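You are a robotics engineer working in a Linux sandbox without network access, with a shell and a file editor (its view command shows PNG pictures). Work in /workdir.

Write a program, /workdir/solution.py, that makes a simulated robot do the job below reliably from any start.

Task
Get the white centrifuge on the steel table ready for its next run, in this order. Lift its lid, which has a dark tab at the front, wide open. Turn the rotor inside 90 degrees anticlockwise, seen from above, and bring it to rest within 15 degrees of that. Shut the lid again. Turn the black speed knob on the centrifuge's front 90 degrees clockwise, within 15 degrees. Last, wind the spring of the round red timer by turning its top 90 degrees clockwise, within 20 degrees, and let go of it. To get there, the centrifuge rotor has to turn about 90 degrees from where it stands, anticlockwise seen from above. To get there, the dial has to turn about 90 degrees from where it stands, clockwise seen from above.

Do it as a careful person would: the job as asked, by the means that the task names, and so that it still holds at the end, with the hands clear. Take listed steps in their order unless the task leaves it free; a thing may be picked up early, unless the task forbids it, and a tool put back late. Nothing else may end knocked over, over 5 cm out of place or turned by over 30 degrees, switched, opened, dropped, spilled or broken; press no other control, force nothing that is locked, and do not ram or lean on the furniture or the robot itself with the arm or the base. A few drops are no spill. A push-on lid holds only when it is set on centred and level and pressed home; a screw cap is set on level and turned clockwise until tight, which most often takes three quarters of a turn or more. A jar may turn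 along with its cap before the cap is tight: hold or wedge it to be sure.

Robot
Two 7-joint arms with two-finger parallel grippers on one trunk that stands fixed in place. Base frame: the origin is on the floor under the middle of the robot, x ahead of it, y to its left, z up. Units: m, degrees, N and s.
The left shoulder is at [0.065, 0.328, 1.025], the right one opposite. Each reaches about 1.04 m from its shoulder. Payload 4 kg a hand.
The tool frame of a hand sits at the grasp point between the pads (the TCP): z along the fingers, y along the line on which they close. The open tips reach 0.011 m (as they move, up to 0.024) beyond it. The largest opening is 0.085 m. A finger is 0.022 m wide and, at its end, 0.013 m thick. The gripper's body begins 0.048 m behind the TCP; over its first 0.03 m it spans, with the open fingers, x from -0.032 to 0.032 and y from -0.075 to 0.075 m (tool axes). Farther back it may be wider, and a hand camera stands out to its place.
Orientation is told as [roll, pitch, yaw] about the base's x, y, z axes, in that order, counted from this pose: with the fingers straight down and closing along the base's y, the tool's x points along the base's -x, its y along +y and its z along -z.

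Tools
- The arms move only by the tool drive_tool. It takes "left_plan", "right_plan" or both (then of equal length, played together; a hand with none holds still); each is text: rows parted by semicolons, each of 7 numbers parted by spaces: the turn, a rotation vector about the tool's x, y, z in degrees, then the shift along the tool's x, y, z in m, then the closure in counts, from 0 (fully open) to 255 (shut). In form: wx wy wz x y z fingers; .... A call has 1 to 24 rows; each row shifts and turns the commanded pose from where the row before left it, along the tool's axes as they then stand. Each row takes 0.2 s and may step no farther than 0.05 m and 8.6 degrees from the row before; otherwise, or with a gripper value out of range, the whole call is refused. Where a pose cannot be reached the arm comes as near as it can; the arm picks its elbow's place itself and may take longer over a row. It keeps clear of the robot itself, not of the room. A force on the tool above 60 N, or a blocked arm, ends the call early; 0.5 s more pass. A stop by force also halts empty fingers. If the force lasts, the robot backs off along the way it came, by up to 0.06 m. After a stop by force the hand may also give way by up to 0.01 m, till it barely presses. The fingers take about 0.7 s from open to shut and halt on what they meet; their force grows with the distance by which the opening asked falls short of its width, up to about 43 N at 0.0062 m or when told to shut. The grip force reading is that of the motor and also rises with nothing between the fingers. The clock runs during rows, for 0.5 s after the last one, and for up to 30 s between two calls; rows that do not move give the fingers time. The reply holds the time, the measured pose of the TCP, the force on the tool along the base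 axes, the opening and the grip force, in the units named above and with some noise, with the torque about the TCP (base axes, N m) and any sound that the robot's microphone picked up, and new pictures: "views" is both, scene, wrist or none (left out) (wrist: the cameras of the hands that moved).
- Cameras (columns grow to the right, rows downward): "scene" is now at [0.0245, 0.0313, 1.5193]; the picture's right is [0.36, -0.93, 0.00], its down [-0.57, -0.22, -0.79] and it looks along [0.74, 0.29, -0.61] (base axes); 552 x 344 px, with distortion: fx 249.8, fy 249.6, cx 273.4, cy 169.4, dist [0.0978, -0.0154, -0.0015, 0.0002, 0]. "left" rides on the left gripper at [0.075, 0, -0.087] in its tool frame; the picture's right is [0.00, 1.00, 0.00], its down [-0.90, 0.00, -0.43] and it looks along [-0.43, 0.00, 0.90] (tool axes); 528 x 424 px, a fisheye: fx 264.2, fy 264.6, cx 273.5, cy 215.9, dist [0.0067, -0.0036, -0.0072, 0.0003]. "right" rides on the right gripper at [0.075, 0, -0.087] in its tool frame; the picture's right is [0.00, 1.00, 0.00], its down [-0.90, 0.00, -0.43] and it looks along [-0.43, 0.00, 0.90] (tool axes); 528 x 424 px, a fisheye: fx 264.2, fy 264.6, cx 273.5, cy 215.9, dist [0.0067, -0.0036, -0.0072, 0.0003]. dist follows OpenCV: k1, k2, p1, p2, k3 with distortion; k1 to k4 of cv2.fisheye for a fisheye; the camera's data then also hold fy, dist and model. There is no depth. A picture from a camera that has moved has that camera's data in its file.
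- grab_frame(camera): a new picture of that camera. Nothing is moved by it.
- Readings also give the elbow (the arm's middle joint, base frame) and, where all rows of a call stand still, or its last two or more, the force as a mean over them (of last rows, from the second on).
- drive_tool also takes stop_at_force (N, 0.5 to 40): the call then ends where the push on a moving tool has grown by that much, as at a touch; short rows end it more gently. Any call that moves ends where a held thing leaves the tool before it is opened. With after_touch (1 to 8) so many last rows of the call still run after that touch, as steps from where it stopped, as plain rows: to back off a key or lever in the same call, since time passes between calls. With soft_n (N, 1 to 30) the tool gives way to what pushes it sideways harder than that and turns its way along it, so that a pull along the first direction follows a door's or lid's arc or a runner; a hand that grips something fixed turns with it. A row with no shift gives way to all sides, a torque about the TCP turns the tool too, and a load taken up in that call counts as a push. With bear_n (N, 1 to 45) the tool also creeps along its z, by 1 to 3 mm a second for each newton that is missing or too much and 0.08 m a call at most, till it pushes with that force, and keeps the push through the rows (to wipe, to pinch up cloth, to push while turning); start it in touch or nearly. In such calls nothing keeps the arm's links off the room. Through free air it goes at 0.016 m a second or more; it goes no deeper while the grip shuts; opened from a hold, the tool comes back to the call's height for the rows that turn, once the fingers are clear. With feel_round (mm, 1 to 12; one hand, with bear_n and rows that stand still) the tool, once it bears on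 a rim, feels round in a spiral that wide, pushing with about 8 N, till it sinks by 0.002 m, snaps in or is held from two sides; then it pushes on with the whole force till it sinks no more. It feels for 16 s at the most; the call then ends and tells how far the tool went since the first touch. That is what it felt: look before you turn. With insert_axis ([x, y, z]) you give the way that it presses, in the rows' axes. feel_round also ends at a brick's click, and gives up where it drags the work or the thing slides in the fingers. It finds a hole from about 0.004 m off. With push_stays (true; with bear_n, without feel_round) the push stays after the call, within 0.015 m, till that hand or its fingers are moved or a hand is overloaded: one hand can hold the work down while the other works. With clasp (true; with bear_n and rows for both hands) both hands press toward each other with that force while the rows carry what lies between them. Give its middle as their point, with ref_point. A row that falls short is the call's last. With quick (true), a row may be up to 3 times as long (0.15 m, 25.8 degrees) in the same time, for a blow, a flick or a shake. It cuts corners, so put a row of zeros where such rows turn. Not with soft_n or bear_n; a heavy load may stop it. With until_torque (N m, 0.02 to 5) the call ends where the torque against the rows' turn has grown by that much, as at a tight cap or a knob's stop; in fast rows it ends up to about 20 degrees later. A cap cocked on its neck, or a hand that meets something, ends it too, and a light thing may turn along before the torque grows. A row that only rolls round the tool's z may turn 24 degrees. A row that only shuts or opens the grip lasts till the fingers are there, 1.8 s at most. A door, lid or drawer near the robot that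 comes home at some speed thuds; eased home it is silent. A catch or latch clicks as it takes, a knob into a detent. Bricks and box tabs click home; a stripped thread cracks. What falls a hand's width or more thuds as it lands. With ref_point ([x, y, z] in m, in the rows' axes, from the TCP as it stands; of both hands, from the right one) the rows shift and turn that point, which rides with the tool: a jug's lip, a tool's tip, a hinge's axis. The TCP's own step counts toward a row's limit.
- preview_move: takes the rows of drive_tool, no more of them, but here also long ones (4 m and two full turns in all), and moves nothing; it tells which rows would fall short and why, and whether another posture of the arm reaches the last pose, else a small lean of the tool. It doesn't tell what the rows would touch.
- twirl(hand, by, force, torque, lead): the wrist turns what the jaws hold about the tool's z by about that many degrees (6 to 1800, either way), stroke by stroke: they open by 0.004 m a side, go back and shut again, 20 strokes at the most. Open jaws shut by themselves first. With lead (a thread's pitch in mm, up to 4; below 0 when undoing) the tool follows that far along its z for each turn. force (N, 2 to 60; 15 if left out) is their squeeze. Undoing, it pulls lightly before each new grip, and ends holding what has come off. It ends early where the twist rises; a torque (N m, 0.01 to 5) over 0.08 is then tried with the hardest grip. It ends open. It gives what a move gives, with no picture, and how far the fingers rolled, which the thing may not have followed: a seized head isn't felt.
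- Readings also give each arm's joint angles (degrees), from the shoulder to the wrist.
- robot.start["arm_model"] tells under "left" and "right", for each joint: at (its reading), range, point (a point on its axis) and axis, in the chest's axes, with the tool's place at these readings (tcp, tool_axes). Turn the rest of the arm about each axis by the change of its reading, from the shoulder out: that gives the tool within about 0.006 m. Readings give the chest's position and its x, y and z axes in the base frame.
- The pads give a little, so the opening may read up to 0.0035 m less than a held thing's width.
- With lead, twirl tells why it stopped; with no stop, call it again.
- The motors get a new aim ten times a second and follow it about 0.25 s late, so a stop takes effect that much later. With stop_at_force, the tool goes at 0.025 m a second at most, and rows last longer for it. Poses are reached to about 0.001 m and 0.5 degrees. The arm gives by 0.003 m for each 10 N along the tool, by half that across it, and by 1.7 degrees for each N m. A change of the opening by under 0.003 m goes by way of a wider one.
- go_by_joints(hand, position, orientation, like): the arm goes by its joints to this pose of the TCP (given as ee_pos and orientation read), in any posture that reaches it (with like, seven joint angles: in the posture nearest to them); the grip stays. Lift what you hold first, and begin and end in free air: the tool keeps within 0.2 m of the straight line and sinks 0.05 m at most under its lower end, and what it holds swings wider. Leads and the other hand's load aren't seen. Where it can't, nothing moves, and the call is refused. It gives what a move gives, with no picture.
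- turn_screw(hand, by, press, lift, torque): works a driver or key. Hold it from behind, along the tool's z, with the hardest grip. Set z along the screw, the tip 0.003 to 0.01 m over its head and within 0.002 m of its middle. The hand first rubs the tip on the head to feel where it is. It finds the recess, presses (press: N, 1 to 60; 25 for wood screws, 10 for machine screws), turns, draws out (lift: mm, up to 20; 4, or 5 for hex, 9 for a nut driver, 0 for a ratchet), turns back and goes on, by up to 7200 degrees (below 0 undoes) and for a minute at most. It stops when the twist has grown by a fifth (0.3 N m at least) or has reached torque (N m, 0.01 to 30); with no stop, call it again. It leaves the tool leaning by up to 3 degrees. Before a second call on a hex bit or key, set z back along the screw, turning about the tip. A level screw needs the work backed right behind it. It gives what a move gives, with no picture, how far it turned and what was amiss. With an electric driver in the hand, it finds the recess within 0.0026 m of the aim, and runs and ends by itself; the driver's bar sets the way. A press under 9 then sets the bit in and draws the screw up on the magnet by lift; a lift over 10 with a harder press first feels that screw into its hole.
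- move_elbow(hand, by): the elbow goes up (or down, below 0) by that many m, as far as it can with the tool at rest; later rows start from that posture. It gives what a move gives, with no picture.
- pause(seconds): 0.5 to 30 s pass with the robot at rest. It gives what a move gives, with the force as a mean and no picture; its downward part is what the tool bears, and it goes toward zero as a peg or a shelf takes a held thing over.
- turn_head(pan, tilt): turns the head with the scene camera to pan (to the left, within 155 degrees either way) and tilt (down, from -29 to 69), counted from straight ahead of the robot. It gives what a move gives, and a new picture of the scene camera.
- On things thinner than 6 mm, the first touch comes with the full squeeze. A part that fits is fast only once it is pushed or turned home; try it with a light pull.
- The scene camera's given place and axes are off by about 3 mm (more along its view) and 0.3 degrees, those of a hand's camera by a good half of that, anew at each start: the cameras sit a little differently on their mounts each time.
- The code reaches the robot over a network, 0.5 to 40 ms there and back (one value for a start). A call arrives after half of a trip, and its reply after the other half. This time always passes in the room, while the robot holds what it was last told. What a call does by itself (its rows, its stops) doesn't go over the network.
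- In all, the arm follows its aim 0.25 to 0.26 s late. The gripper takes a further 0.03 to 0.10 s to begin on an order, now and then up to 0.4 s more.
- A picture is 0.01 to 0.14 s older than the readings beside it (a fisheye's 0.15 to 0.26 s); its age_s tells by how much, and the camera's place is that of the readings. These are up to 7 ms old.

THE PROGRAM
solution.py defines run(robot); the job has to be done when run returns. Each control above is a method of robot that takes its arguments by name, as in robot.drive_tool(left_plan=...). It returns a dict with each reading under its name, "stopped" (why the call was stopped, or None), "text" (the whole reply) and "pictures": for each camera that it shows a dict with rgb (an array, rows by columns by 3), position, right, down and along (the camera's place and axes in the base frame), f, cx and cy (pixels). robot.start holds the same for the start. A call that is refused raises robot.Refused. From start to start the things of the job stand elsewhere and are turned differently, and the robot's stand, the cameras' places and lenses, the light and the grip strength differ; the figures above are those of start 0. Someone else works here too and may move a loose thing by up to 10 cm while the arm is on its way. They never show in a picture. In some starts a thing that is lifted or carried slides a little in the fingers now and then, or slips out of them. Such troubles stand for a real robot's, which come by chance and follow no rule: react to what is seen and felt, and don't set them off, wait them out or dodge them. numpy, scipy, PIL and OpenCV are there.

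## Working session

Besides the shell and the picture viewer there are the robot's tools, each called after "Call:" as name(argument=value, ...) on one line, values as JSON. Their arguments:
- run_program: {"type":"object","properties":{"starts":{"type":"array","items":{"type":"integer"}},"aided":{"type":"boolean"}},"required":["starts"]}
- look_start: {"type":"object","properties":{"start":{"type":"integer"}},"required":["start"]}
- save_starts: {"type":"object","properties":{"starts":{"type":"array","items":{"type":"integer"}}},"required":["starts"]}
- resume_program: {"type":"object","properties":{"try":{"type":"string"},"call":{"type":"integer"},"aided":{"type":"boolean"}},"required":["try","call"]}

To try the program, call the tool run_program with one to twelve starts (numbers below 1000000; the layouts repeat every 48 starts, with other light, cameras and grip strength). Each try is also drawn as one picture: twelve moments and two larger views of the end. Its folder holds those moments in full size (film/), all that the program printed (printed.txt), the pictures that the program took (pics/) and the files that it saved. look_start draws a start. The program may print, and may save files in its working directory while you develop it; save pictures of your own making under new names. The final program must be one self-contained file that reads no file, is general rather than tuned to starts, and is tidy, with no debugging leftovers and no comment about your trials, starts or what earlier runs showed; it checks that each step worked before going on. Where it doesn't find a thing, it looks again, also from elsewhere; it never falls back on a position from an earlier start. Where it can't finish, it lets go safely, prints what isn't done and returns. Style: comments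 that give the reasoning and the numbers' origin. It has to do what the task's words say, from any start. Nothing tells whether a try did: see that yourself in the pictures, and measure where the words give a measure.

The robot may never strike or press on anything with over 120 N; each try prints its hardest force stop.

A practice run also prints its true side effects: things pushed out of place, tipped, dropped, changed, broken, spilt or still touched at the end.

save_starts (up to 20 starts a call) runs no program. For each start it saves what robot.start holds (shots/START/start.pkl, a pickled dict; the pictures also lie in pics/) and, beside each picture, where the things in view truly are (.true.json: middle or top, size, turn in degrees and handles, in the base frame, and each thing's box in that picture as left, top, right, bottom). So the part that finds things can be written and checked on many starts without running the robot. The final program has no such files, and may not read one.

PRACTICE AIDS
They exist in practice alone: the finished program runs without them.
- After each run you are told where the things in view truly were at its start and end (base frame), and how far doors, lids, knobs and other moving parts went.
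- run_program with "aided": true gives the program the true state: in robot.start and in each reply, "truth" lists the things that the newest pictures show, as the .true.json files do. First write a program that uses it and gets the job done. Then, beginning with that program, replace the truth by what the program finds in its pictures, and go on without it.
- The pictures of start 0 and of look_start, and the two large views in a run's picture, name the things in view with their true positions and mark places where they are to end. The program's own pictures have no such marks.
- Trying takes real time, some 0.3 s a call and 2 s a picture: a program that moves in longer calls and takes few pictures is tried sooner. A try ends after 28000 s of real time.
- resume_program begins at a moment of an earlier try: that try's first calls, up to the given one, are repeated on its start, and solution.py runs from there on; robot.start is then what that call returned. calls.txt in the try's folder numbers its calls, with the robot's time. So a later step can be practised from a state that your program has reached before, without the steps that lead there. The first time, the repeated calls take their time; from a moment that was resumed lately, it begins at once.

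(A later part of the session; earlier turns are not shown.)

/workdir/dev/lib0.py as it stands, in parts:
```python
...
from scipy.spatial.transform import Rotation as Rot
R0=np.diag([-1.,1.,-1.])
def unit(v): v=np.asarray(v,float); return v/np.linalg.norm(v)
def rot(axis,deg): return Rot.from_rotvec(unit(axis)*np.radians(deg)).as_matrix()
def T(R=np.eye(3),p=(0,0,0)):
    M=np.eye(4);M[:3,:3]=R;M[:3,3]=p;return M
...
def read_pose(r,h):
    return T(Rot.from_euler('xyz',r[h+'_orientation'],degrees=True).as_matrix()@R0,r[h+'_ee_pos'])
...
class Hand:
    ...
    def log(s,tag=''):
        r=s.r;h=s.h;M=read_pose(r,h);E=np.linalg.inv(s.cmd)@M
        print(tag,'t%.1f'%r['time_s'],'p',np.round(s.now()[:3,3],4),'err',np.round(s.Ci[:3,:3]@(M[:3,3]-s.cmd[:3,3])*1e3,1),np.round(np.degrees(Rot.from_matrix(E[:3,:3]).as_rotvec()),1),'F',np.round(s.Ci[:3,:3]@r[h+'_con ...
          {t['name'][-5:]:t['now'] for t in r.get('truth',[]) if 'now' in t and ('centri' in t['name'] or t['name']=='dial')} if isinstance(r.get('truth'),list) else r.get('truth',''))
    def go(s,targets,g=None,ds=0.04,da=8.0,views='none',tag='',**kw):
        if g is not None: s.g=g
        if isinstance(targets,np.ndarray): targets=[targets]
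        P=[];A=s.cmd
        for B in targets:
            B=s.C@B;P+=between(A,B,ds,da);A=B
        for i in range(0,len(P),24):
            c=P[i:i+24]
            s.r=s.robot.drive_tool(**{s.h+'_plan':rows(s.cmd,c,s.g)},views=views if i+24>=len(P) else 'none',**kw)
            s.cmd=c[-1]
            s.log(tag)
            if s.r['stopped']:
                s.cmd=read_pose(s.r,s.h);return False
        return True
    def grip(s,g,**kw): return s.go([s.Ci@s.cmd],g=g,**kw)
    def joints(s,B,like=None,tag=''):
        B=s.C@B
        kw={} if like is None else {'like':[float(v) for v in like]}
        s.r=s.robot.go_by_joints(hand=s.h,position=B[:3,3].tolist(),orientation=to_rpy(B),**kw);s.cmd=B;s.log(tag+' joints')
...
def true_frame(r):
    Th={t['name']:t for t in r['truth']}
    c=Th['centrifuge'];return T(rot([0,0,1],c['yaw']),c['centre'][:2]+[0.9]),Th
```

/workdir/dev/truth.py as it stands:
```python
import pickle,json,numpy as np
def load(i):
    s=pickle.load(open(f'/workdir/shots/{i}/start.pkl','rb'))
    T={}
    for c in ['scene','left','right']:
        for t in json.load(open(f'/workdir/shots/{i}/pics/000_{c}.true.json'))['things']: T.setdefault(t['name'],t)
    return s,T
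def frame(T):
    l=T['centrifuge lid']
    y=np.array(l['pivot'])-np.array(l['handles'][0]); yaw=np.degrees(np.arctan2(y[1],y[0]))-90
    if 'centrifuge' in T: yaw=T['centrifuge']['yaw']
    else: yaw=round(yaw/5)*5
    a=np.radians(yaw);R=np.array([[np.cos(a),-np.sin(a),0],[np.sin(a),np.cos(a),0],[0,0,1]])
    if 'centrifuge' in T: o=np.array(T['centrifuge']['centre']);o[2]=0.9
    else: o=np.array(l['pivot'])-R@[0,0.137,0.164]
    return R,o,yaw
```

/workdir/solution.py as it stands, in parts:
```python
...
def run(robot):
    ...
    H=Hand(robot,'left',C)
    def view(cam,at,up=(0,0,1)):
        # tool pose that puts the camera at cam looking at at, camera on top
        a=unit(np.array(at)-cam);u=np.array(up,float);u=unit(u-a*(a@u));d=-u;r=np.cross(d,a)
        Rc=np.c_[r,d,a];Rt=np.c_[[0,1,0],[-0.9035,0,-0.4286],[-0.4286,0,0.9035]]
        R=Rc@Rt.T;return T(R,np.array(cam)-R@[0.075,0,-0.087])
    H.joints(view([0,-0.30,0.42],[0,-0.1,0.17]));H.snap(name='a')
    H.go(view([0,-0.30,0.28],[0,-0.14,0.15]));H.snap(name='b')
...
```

```bash
cd /workdir; ls runs/004_start10 runs/004_start10/pics; head -c 3500 runs/004_start10/printed.txt; cat runs/004_start10/calls.txt | cut -c1-200 | head -5; cat > dev/mont.py <<'E'
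import sys,pickle,numpy as np,cv2
# usage: out scale cols files...
out,sc,cols=sys.argv[1],float(sys.argv[2]),int(sys.argv[3]);ims=[]
for f in sys.argv[4:]:
    im=pickle.load(open(f,'rb'))[0]['rgb'][...,::-1] if f.endswith('pkl') else cv2.imread(f)
    im=cv2.resize(im,None,fx=sc,fy=sc,interpolation=cv2.INTER_CUBIC if sc>=1 else cv2.INTER_AREA);cv2.putText(im,f.split('/')[-1],(5,15),0,0.5,(0,255,255));ims.append(im)
h=max(i.shape[0] for i in ims);w=max(i.shape[1] for i in ims);R=-(-len(ims)//cols)
M=np.zeros((h*R,w*cols,3),np.uint8)
for k,i in enumerate(ims): M[h*(k//cols):h*(k//cols)+i.shape[0],w*(k%cols):w*(k%cols)+i.shape[1]]=i
cv2.imwrite(out,M)
E
python3 dev/mont.py /tmp/m.png 1.4 2 runs/004_start10/{a,b,c,d,e,f}.pkl
```

```text
runs/004_start10:
a.pkl
b.pkl
c.pkl
calls.txt
d.pkl
e.pkl
f.pkl
film
film.png
g.pkl
h.pkl
pics
printed.txt
solution.py

runs/004_start10/pics:
000_left.json
000_left.png
000_right.json
000_right.png
000_scene.json
000_scene.png
003_left.json
003_left.png
005_left.json
005_left.png
007_left.json
007_left.png
010_left.json
010_left.png
012_left.json
012_left.png
014_left.json
014_left.png
016_left.json
016_left.png
019_left.json
019_left.png
<class 'list'>
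 joints t6.2 p [-3.000e-04 -2.544e-01  3.147e-01] err [-0.3  0.2  0.2] [-0.  -0.2 -0.2] F [-0.7 -0.2  0.2] M [-0.03  0.01 -0.05] w 0.0852 0.0 q [-17, -40, -52, 115, 12, 39, -49]  [] {'e lid': -0.0, ' knob': 0.0, 'dial': 0.0, 'utton': -0.0}
  snap a {'e lid': -0.0, ' knob': 0.0, 'dial': 0.0, 'utton': -0.0}
 t7.5 p [-1.000e-04 -2.328e-01  1.870e-01] err [-0.1  0.5  0.5] [ 0.3  0.1 -0.2] F [ 0.3  0.1 -0.1] M [-0.01 -0.01 -0.02] w 0.0852 0.1 q [-37, -60, -73, 139, 5, 3, -63]  ["left joints allow a turn about the tool's z of: [320.0, -200.0]"] {'e lid': -0.0, ' knob': 0.0, 'dial': 0.0, 'utton': -0.0}
  snap b {'e lid': -0.0, ' knob': 0.0, 'dial': 0.0, 'utton': -0.0}
 t9.9 p [ 0.0013 -0.2304  0.1282] err [ 1.3  0.8 31. ] [ 0.5 -5.2  0.2] F [0.5 0.1 0.2] M [ 0.01 -0.02  0.01] w 0.0852 0.0 q [-44, -85, -83, 145, 30, -10, -111]  ['left hand out of reach, approached as far as the arm can: row 3 (row 3: joint 4 at its end (1 is at the shoulder); short by 0.03 m and 5.0 degrees)', "left joints allow a turn about the tool's z of: [90.0, -160.0]"] {'e lid': -0.0, ' knob': 0.0, 'dial': 0.0, 'utton': -0.0}
  snap c {'e lid': -0.0, ' knob': 0.0, 'dial': 0.0, 'utton': -0.0}
 t15.4 p [ 0.0285 -0.2312  0.0907] err [-1.5 -4.9 36.3] [ 0.6 -2.4 -0.3] F [-0.2  0.2  0. ] M [-0.07  0.03  0.  ] w 0.0852 0.1 q [-46, -59, -97, 139, -81, -9, 7]  ["left hand out of reach, approached as far as the arm can: row 3 (row 3: the arm would meet the robot's body; short by 0.008 m and 2.0 degrees)", "left joints allow a turn about the tool's z of: [0.0, -180.0]"] {'e lid': -0.0, ' knob': 0.0, 'dial': 0.0, 'utton': -0.0}
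  snap d {'e lid': -0.0, ' knob': 0.0, 'dial': 0.0, 'utton': -0.0}
 t16.5 p [ 0.018  -0.2316  0.0998] err [102.3   2.7 -42.6] [ 41.1 -19.6  -5. ] F [-0.9  0.  -0.2] M [0.06 0.02 0.01] w 0.0852 0.2 q [-48, -52, -102, 145, -54, -22, -17]  ['left hand out of reach, approached as far as the arm can: row 1 (row 1: joint 4 at its end (1 is at the shoulder); short by 0.006 m and 2.0 degrees)', "left joints allow a turn about the tool's z of: [250.0, -170.0]"] {'e lid': -0.0, ' knob': 0.0, 'dial': 0.0, 'utton': -0.0}
  snap e {'e lid': -0.0, ' knob': 0.0, 'dial': 0.0, 'utton': -0.0}
 t17.4 p [ 0.0247 -0.2267  0.0969] err [-81.5  11.3 -22.8] [-40.5 -12.2   7.5] F [ 0.3  0.6 -0.4] M [ 0.    0.   -0.01] w 0.0852 0.0 q [-47, -60, -96, 140, -64, -9, -9]  ["left hand out of reach, approached as far as the arm can: row 1 (row 1: the arm would meet the robot's body; short by 0.009 m and 4.0 degrees)", "left joints allow a turn about the tool's z of: [0.0, -180.0]"] {'e lid': -0.0, ' knob': 0.0, 'dial': 0.0, 'utton': -0.0}
  snap f {'e lid': -0.0, ' knob': 0.0, 'dial': 0.0, 'utton': -0.0}
 t19.4 p [ 0.178  -0.2507  0.0301] err [ -50.9 -107.8  -20.2] [-39.9 -12.6   9.7] F [-0.6 -0.7  0.2] M [0.03 0.01 0.04] w 0.0852 0.1 q [-86, -35, -136, 143, 3, -48, -37]  ["left joints allow a turn about the tool's z of: [20.0, -160.0]"] {'e lid': -0.0, ' knob': 0.0, 'dial': 0.0, 'utton': -0.0}
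  snap g {'e lid': -0.0, ' knob': 0.0, 'dial': 0.0, 'utton': -0.0}
 t22.5 p [ 0.1963 -0.2168  0.0774] err [ -32.1 -101.8  -27.9] [-31.1 -11.9  26.9] F [-0.1  0.  -0.7] M [-0.01 -0.03  0.02] w 0.0852 0.0 q [-118, -17, -165, 112, -18, 19, 6]  ["left joints allow a turn about the tool's z of: [180.0, -220.0]"] {'e lid': -0.0, ' knob': 0.0, 'dial': 0.0, 'utton': -0.0}
  snap h {'e lid': -0.0, ' knob': 0.0, 'dial': 0.0, 'utton': -0.0}
time_s: 22.5
left_ee_pos: [0.3852, -0.0963, 0.9774]
left_o1 6.2 s go_by_joints
2 6.2 s grab_frame
3 7.5 s drive_tool
4 7.5 s grab_frame
5 9.9 s drive_tool
```

View /tmp/m.png

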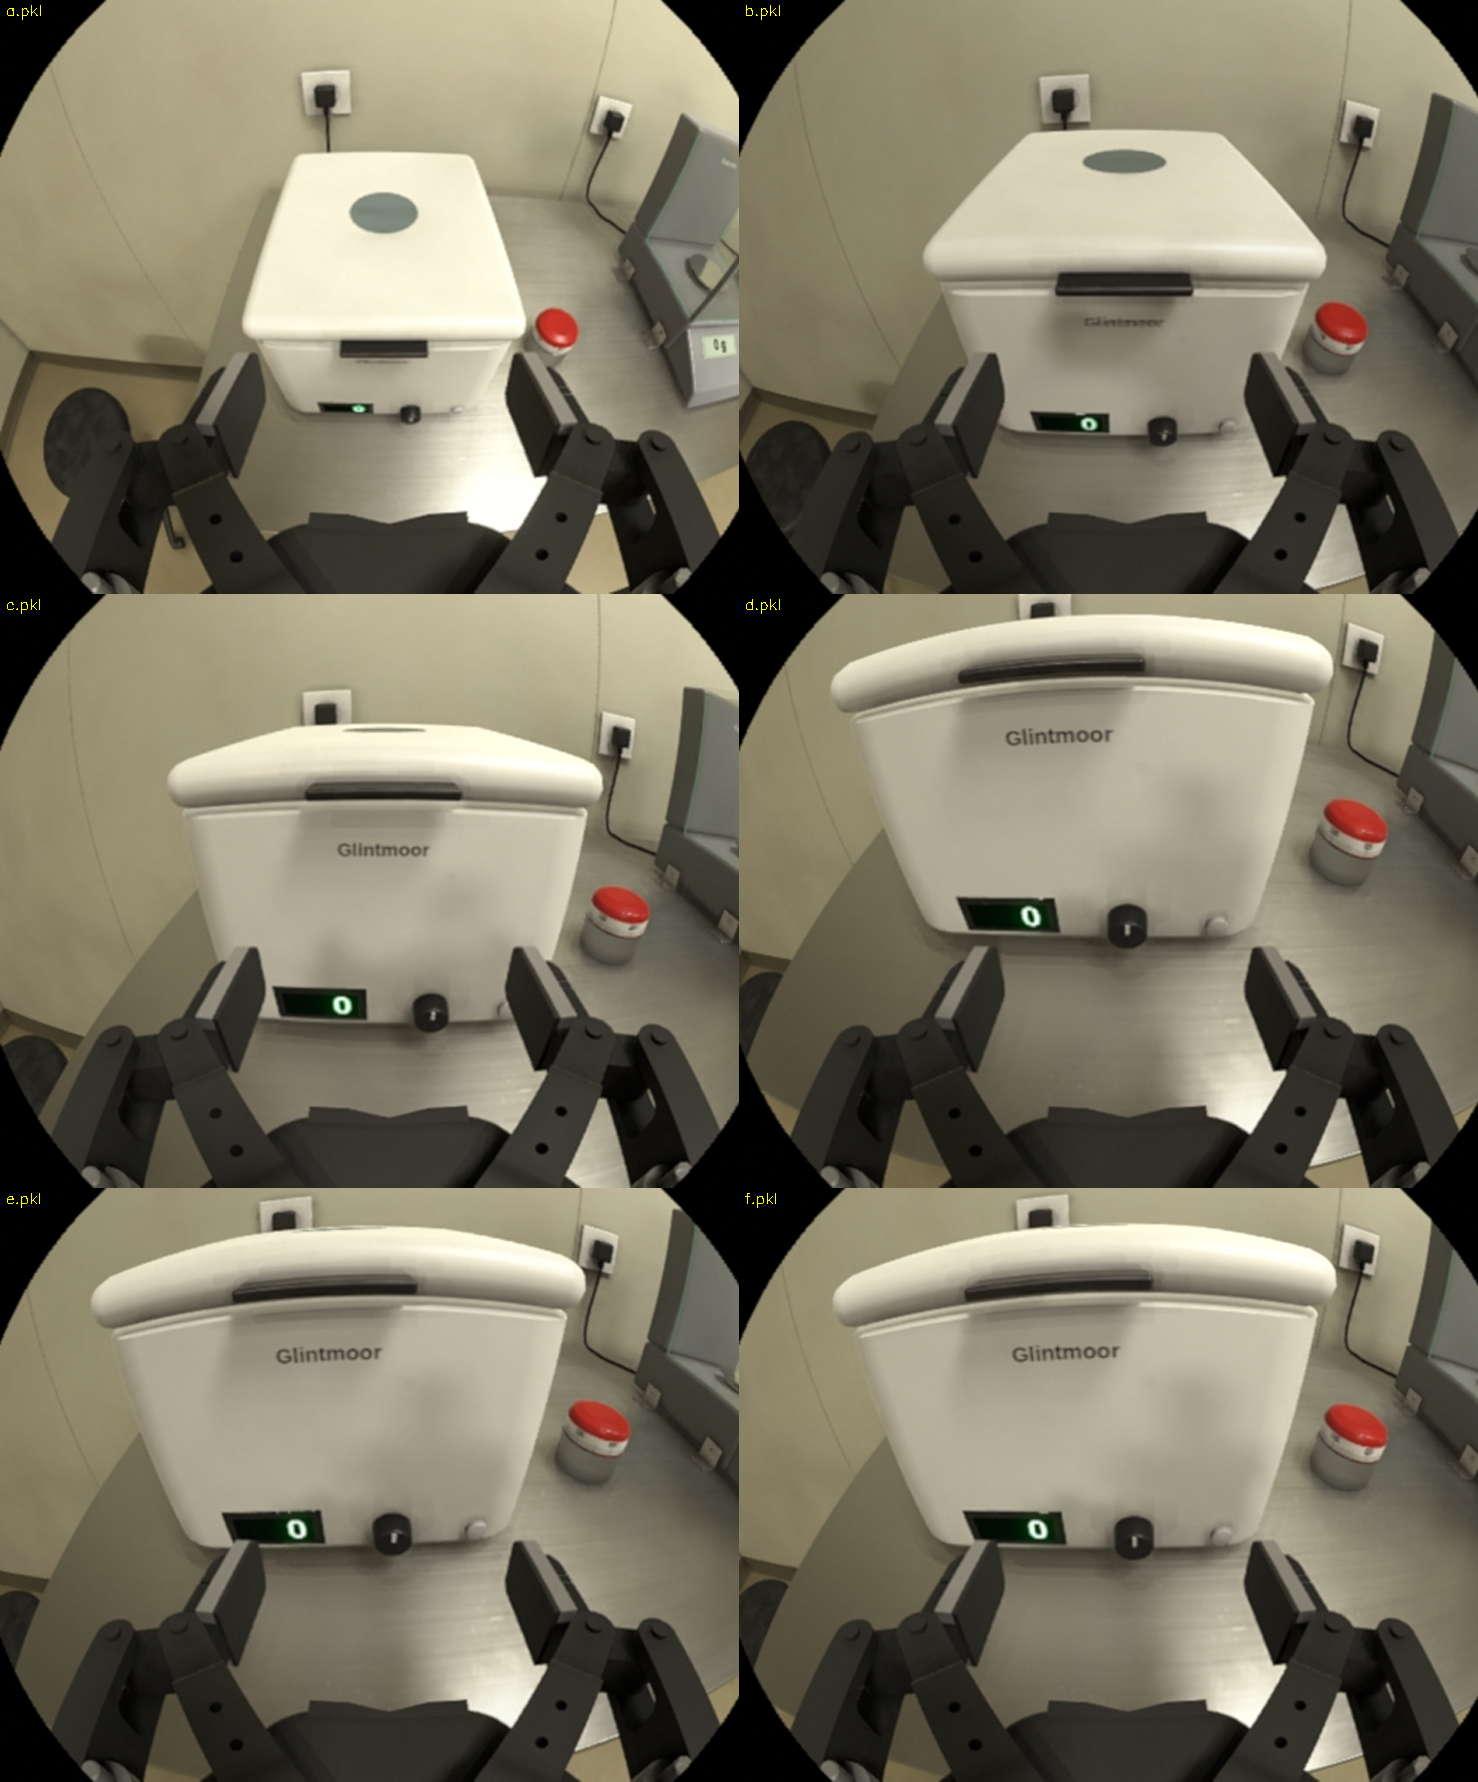

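```bash
cd /workdir; cat > dev/cam.py <<'E'
import numpy as np,cv2,pickle
def project(p,P):
    P=np.asarray(P,float);d=P-p['position'];x=d@p['right'];y=d@p['down'];z=d@p['along'];k=p['dist']
    if p['model']=='fisheye':
        r=np.hypot(x,y)+1e-12;t=np.arctan2(r,z);t2=t*t;s=t*(1+t2*(k[0]+t2*(k[1]+t2*(k[2]+t2*k[3]))))/r;u,v=x*s,y*s
    else:
        x=x/z;y=y/z;r2=x*x+y*y;s=1+r2*(k[0]+r2*(k[1]+r2*k[4]));u=x*s+2*k[2]*x*y+k[3]*(r2+2*x*x);v=y*s+k[2]*(r2+2*y*y)+2*k[3]*x*y
    return np.stack([p['cx']+p['f']*u,p['cy']+p['fy']*v],-1)
def ortho(p,C,o,u,v,ur,vr,res=0.00025):
    U,V=np.meshgrid(np.arange(ur[0],ur[1],res),np.arange(vr[1],vr[0],-res))
    P=np.array(o)+U[...,None]*np.array(u)+V[...,None]*np.array(v);P=P@C[:3,:3].T+C[:3,3]
    q=project(p,P).astype(np.float32);im=cv2.remap(p['rgb'][...,::-1].copy(),q[...,0],q[...,1],cv2.INTER_CUBIC)
    for a in np.arange(np.ceil(ur[0]/0.01)*0.01,ur[1],0.01):
        x=int(round((a-ur[0])/res));cv2.line(im,(x,0),(x,8),(0,255,255));
        if round(a*100)%2==0: cv2.putText(im,'%d'%round(a*1000),(x-10,20),0,0.35,(255,0,255))
    for a in np.arange(np.ceil(vr[0]/0.01)*0.01,vr[1],0.01):
        y=int(round((vr[1]-a)/res));cv2.line(im,(0,y),(8,y),(0,255,255));cv2.putText(im,'%d'%round(a*1000),(10,y+4),0,0.35,(255,0,255))
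    return im
def L(f): return pickle.load(open(f,'rb'))
E
cat > /tmp/a.py <<'E'
import sys; sys.path.insert(0,'/workdir/dev')
from cam import *
d='runs/004_start10/'
ims=[]
for n in 'ab':
    p,C,_=L(d+n+'.pkl');ims.append(ortho(p,C,[0,0,0.174],[1,0,0],[0,1,0],[-0.13,0.13],[-0.18,-0.12]))
for n in 'cd':
    p,C,_=L(d+n+'.pkl');ims.append(ortho(p,C,[0,-0.143,0],[1,0,0],[0,0,1],[-0.13,0.13],[-0.0,0.06]))
for n in 'cd':
    p,C,_=L(d+n+'.pkl');ims.append(ortho(p,C,[0,-0.163,0],[1,0,0],[0,0,1],[-0.13,0.13],[0.15,0.2]))
cv2.imwrite('/tmp/m.png',np.vstack(ims))
E
python3 /tmp/a.py; python3 dev/mont.py /tmp/m2.png 1.3 2 runs/004_start10/{g,h}.pkl
```

```text
(no output)
```

View /tmp/m.png

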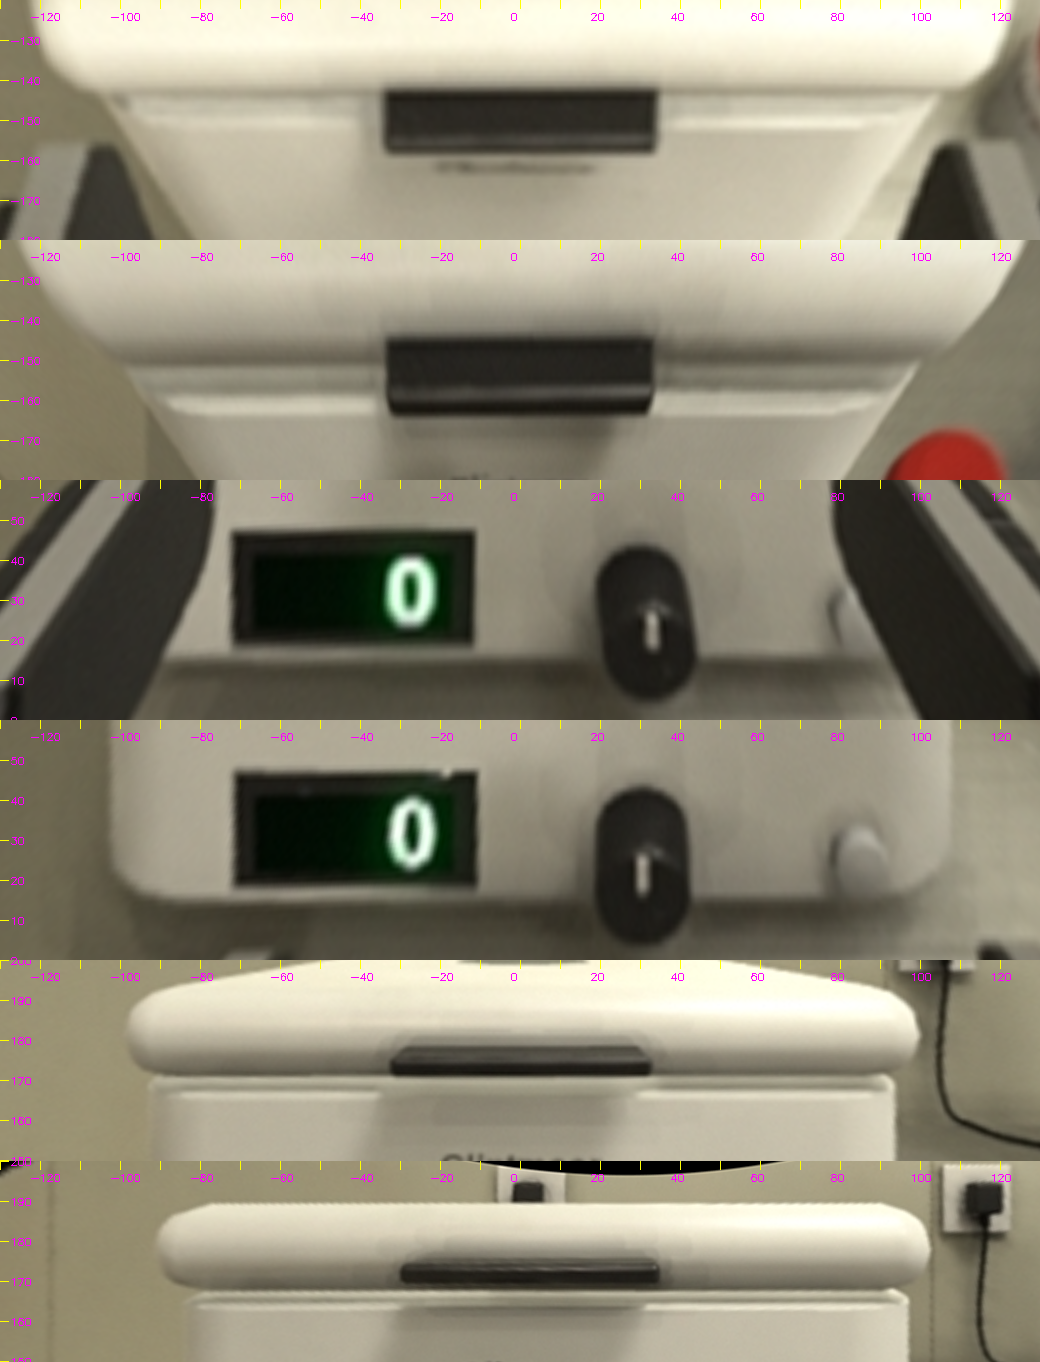

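View /tmp/m2.png

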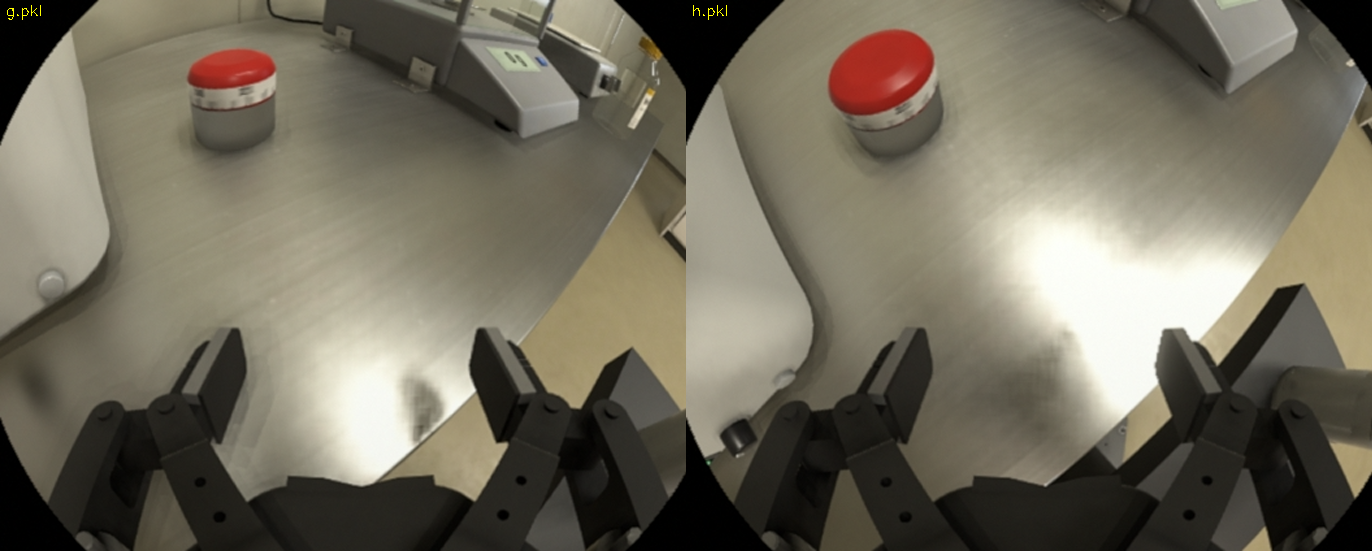

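```bash
cd /workdir; ls runs/004_start10/film; python3 -c "
from PIL import Image
print(Image.open('runs/004_start10/film.png').size)"
```

```text
00_0s.png
01_0s.png
02_6s.png
03_6s.png
04_6s.png
05_15s.png
06_15s.png
07_23s.png
08_23s.png
09_23s.png
10_23s.png
11_23s.png
(1280, 1000)
```

View /workdir/runs/004_start10/film.png

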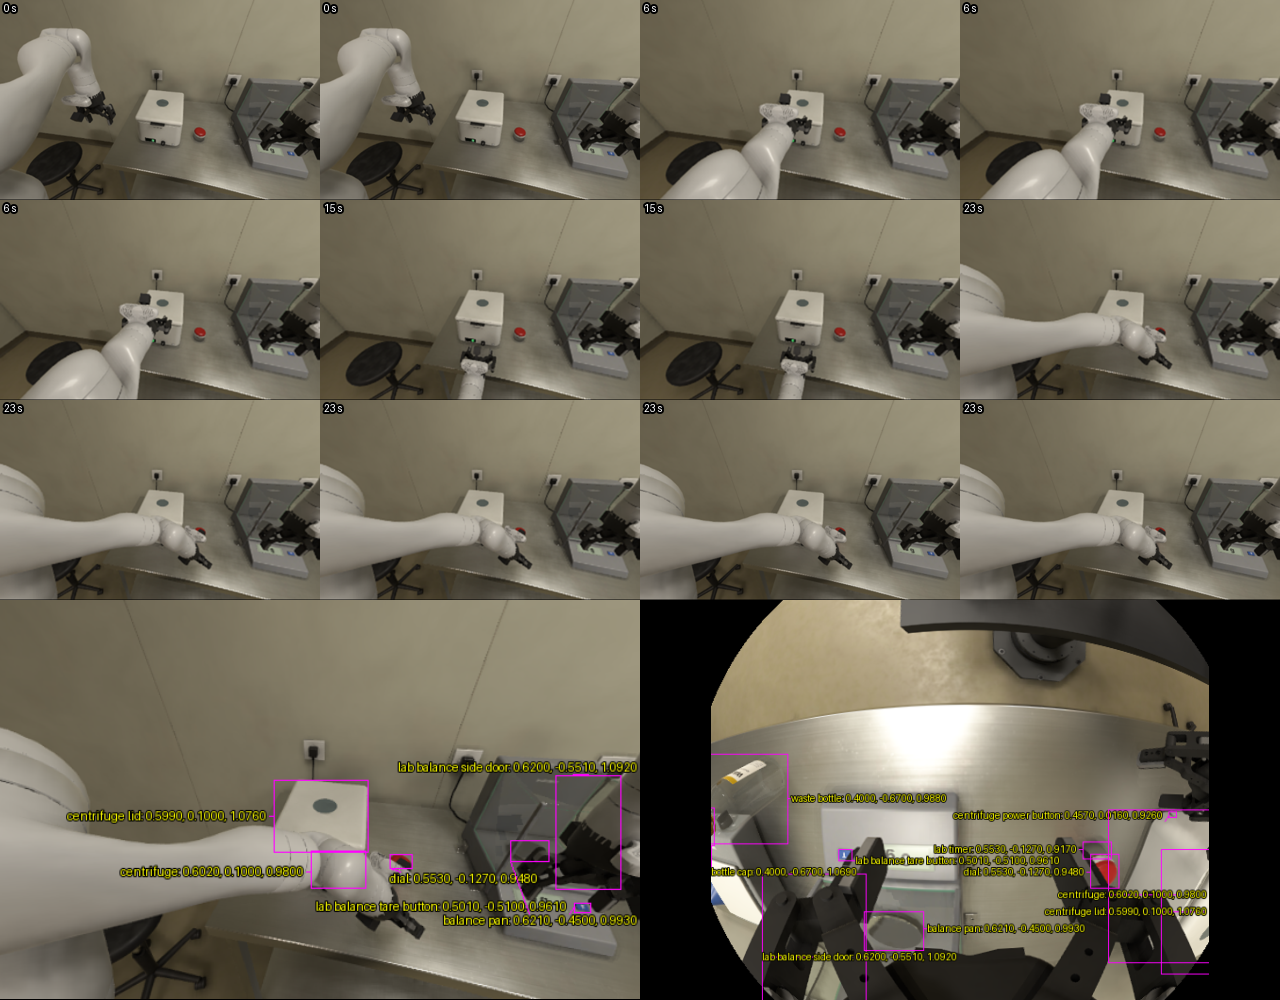

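```bash
cd /workdir; python3 - <<'E'
s=open('dev/lib0.py').read()
s=s.replace("""            if s.r['stopped']:
""","""            if s.r['stopped'] or 'out of reach' in s.r['text']:
""")
s+='''
def view(cam,at,up=(0,0,1)):
    a=unit(np.array(at)-cam);u=np.array(up,float);u=unit(u-a*(a@u));d=-u;r=np.cross(d,a)
    Rc=np.c_[r,d,a];Rt=np.c_[[0,1,0],[-0.9035,0,-0.4286],[-0.4286,0,0.9035]]
    R=Rc@Rt.T;return T(R,np.array(cam)-R@[0.075,0,-0.087])
'''
s=s.replace("if not l.startswith(('left_','right_',","if not l.startswith(('left_','right_','left joints','right joints',")
s=s.replace("R0=np.diag","np.set_printoptions(suppress=True,linewidth=200)\nR0=np.diag")
open('dev/lib0.py','w').write(s)
E
cat > dev/e2.py <<'E'
def run(robot):
    C,Th=true_frame(robot.start)
    I=np.eye(4)
    L=Hand(robot,'left',I);R=Hand(robot,'right',I)
    L.go(T(R0,[0.40,0.25,1.25]))
    R.joints(view([0.40,-0.06,1.34],[0.40,0.25,1.33]))
    def snap(n):
        R.C=read_pose(L.r,'left');R.snap(name=n);R.C=I
    snap('side0');L.grip(190);L.grip(190);snap('side1')
    L.go(T(rot([0,0,1],90)@R0,[0.40,0.25,1.25]),g=0);snap('front0');L.grip(70);L.grip(70);snap('front1');L.grip(190);L.grip(190);snap('front2');L.grip(255);snap('front3')
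    L.go(T(rot([0,0,1],-90)@R0,[0.40,0.25,1.25]),g=0);snap('back0')
    for g in (0,30,60,90,120,150,180,210,240,255): L.grip(g);L.grip(g,tag=str(g))
    R.joints(view([0.50,-0.15,1.35],[0.0,0.0,1.1],up=(0,0,-1)));R.snap(name='body')
    R.joints(view([0.30,-0.65,1.35],[0.0,0.0,1.15]));R.snap(name='body2')
E
cat dev/lib0.py dev/e2.py > solution.py
```

```text
(no output)
```

Call:
run_program(starts=[29], aided=true)

```text
start 29: the program crashed; ended at 2 s after 2 calls; force stops 0; side effects: none; picture: runs/005_start29/film.png
truly, at the start (base frame, m): centrifuge lid middle [0.699, 0.1, 1.076], turned to -0.0 degrees (shut 0.0, open 100.0); centrifuge speed knob middle [0.551, 0.07, 0.932], turned to 0.0 degrees (shut 0.0, open 270.0); dial middle [0.855, -0.11, 0.948], turned to 0.0 degrees (shut 0.0, open 355.0); lab balance tare button middle [0.601, -0.51, 0.961], slid to -0.0 (shut 0.0, open 0.002); bottle cap middle [0.5, -0.67, 1.069], turned -90.0 degrees; balance pan middle [0.721, -0.45, 0.993], turned -90.0 degrees; waste bottle middle [0.5, -0.67, 0.988], turned -90.0 degrees; lab balance side door middle [0.72, -0.551, 1.092], slid to 0.0 (shut 0.0, open 0.108); centrifuge power button middle [0.557, 0.016, 0.926], slid to -0.0 (shut 0.0, open 0.002); centrifuge middle [0.702, 0.1, 0.98], turned -90.0 degrees
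truly, at the end (base frame, m): centrifuge lid middle [0.699, 0.1, 1.076], turned to -0.0 degrees (shut 0.0, open 100.0); centrifuge speed knob middle [0.551, 0.07, 0.932], turned to 0.0 degrees (shut 0.0, open 270.0); dial middle [0.855, -0.11, 0.948], turned to 0.0 degrees (shut 0.0, open 355.0); lab balance tare button middle [0.601, -0.51, 0.961], slid to -0.0 (shut 0.0, open 0.002); bottle cap middle [0.5, -0.67, 1.069], turned -90.0 degrees; balance pan middle [0.721, -0.45, 0.993], turned -90.0 degrees; waste bottle middle [0.5, -0.67, 0.988], turned -90.0 degrees; lab balance side door middle [0.72, -0.551, 1.092], slid to 0.0 (shut 0.0, open 0.108); centrifuge power button middle [0.557, 0.016, 0.926], slid to -0.0 (shut 0.0, open 0.002); centrifuge middle [0.702, 0.1, 0.98], turned -90.0 degrees
truly, parts that move: centrifuge lid turns from 0 (shut) to 100 (open) degrees: -0 at the start, -0 to -0 on the way, -0 at the end; centrifuge speed knob turns from 0 (shut) to 270 (open) degrees: 0 at the start, 0 to 0 on the way, 0 at the end; dial turns from 0 (shut) to 355 (open) degrees: 0 at the start, 0 to 0 on the way, 0 at the end; lab balance tare button slides from 0 (shut) to 2 (open) mm: -0 at the start, -0 to -0 on the way, -0 at the end; lab balance side door slides from 0 (shut) to 108 (open) mm: 0 at the start, 0 to 0 on the way, 0 at the end; centrifuge power button slides from 0 (shut) to 2 (open) mm: -0 at the start, -0 to -0 on the way, -0 at the end
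 t1.5 p [0.4004 0.2532 1.2526] err [0.4 3.2 2.6] [-0.1  0.  -0.1] F [ 0.4  0.  -0.3] M [-0.04 -0.01 -0.03] w 0.0851 0.1 q [-121, -20, -98, 58, -22, 118, -167]  [] {'e lid': -0.0, ' knob': 0.0, 'dial': 0.0, 'utton': -0.0}
Traceback (most recent call last):
  File "solution.py", line 72, in run
    R.joints(view([0.40,-0.06,1.34],[0.40,0.25,1.33]))
    ~~~~~~~~^^^^^^^^^^^^^^^^^^^^^^^^^^^^^^^^^^^^^^^^^^
  File "solution.py", line 52, in joints
    s.r=s.robot.go_by_joints(hand=s.h,position=B[:3,3].tolist(),orientation=to_rpy(B),**kw);s.cmd=B;s.log(tag+' joints')
        ~~~~~~~~~~~~~~~~~~~~^^^^^^^^^^^^^^^^^^^^^^^^^^^^^^^^^^^^^^^^^^^^^^^^^^^^^^^^^^^^^^^
Refused: it found no way there; nothing moved
```

```bash
cd /workdir; cat > /tmp/a.py <<'E'
import sys; sys.path.insert(0,'/workdir/dev')
from cam import *
from truth import *
def box(lo,hi):
    c=np.array([[x,y,z] for x in (lo[0],hi[0]) for y in (lo[1],hi[1]) for z in (lo[2],hi[2])])
    E=[(a,b) for a in range(8) for b in range(a) if bin(a^b).count('1')==1]
    return [c[a]+np.linspace(0,1,20)[:,None]*(c[b]-c[a]) for a,b in E]
B=[([-0.25,-0.30,-0.04],[1.55,0.35,0]),([0.445,-0.06,0],[0.665,0.21,0.33]),([0.445,-0.16,0],[0.665,-0.06,0.085]),([0.733,-0.24,0],[0.807,-0.165,0.18]),([0.85,-0.135,0],[1.05,0.14,0.1])]
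ims=[]
for i in (30,32,17,20):
    s,T=load(i);R,o,yaw=frame(T);p=s['pictures']['scene'];k=2
    im=cv2.resize(p['rgb'][...,::-1],None,fx=k,fy=k,interpolation=cv2.INTER_CUBIC)
    for b in B:
        for e in box(*b):
            q=(project(p,e@R.T+o)+0.5)*k-0.5
            cv2.polylines(im,[(q*16).astype(np.int32)],False,(0,255,0),1,cv2.LINE_AA,4)
    ims.append(im[60:,250:])
cv2.imwrite('/tmp/m.png',np.vstack([np.hstack(ims[:2]),np.hstack(ims[2:])]))
E
python3 /tmp/a.py
```

```text
(no output)
```

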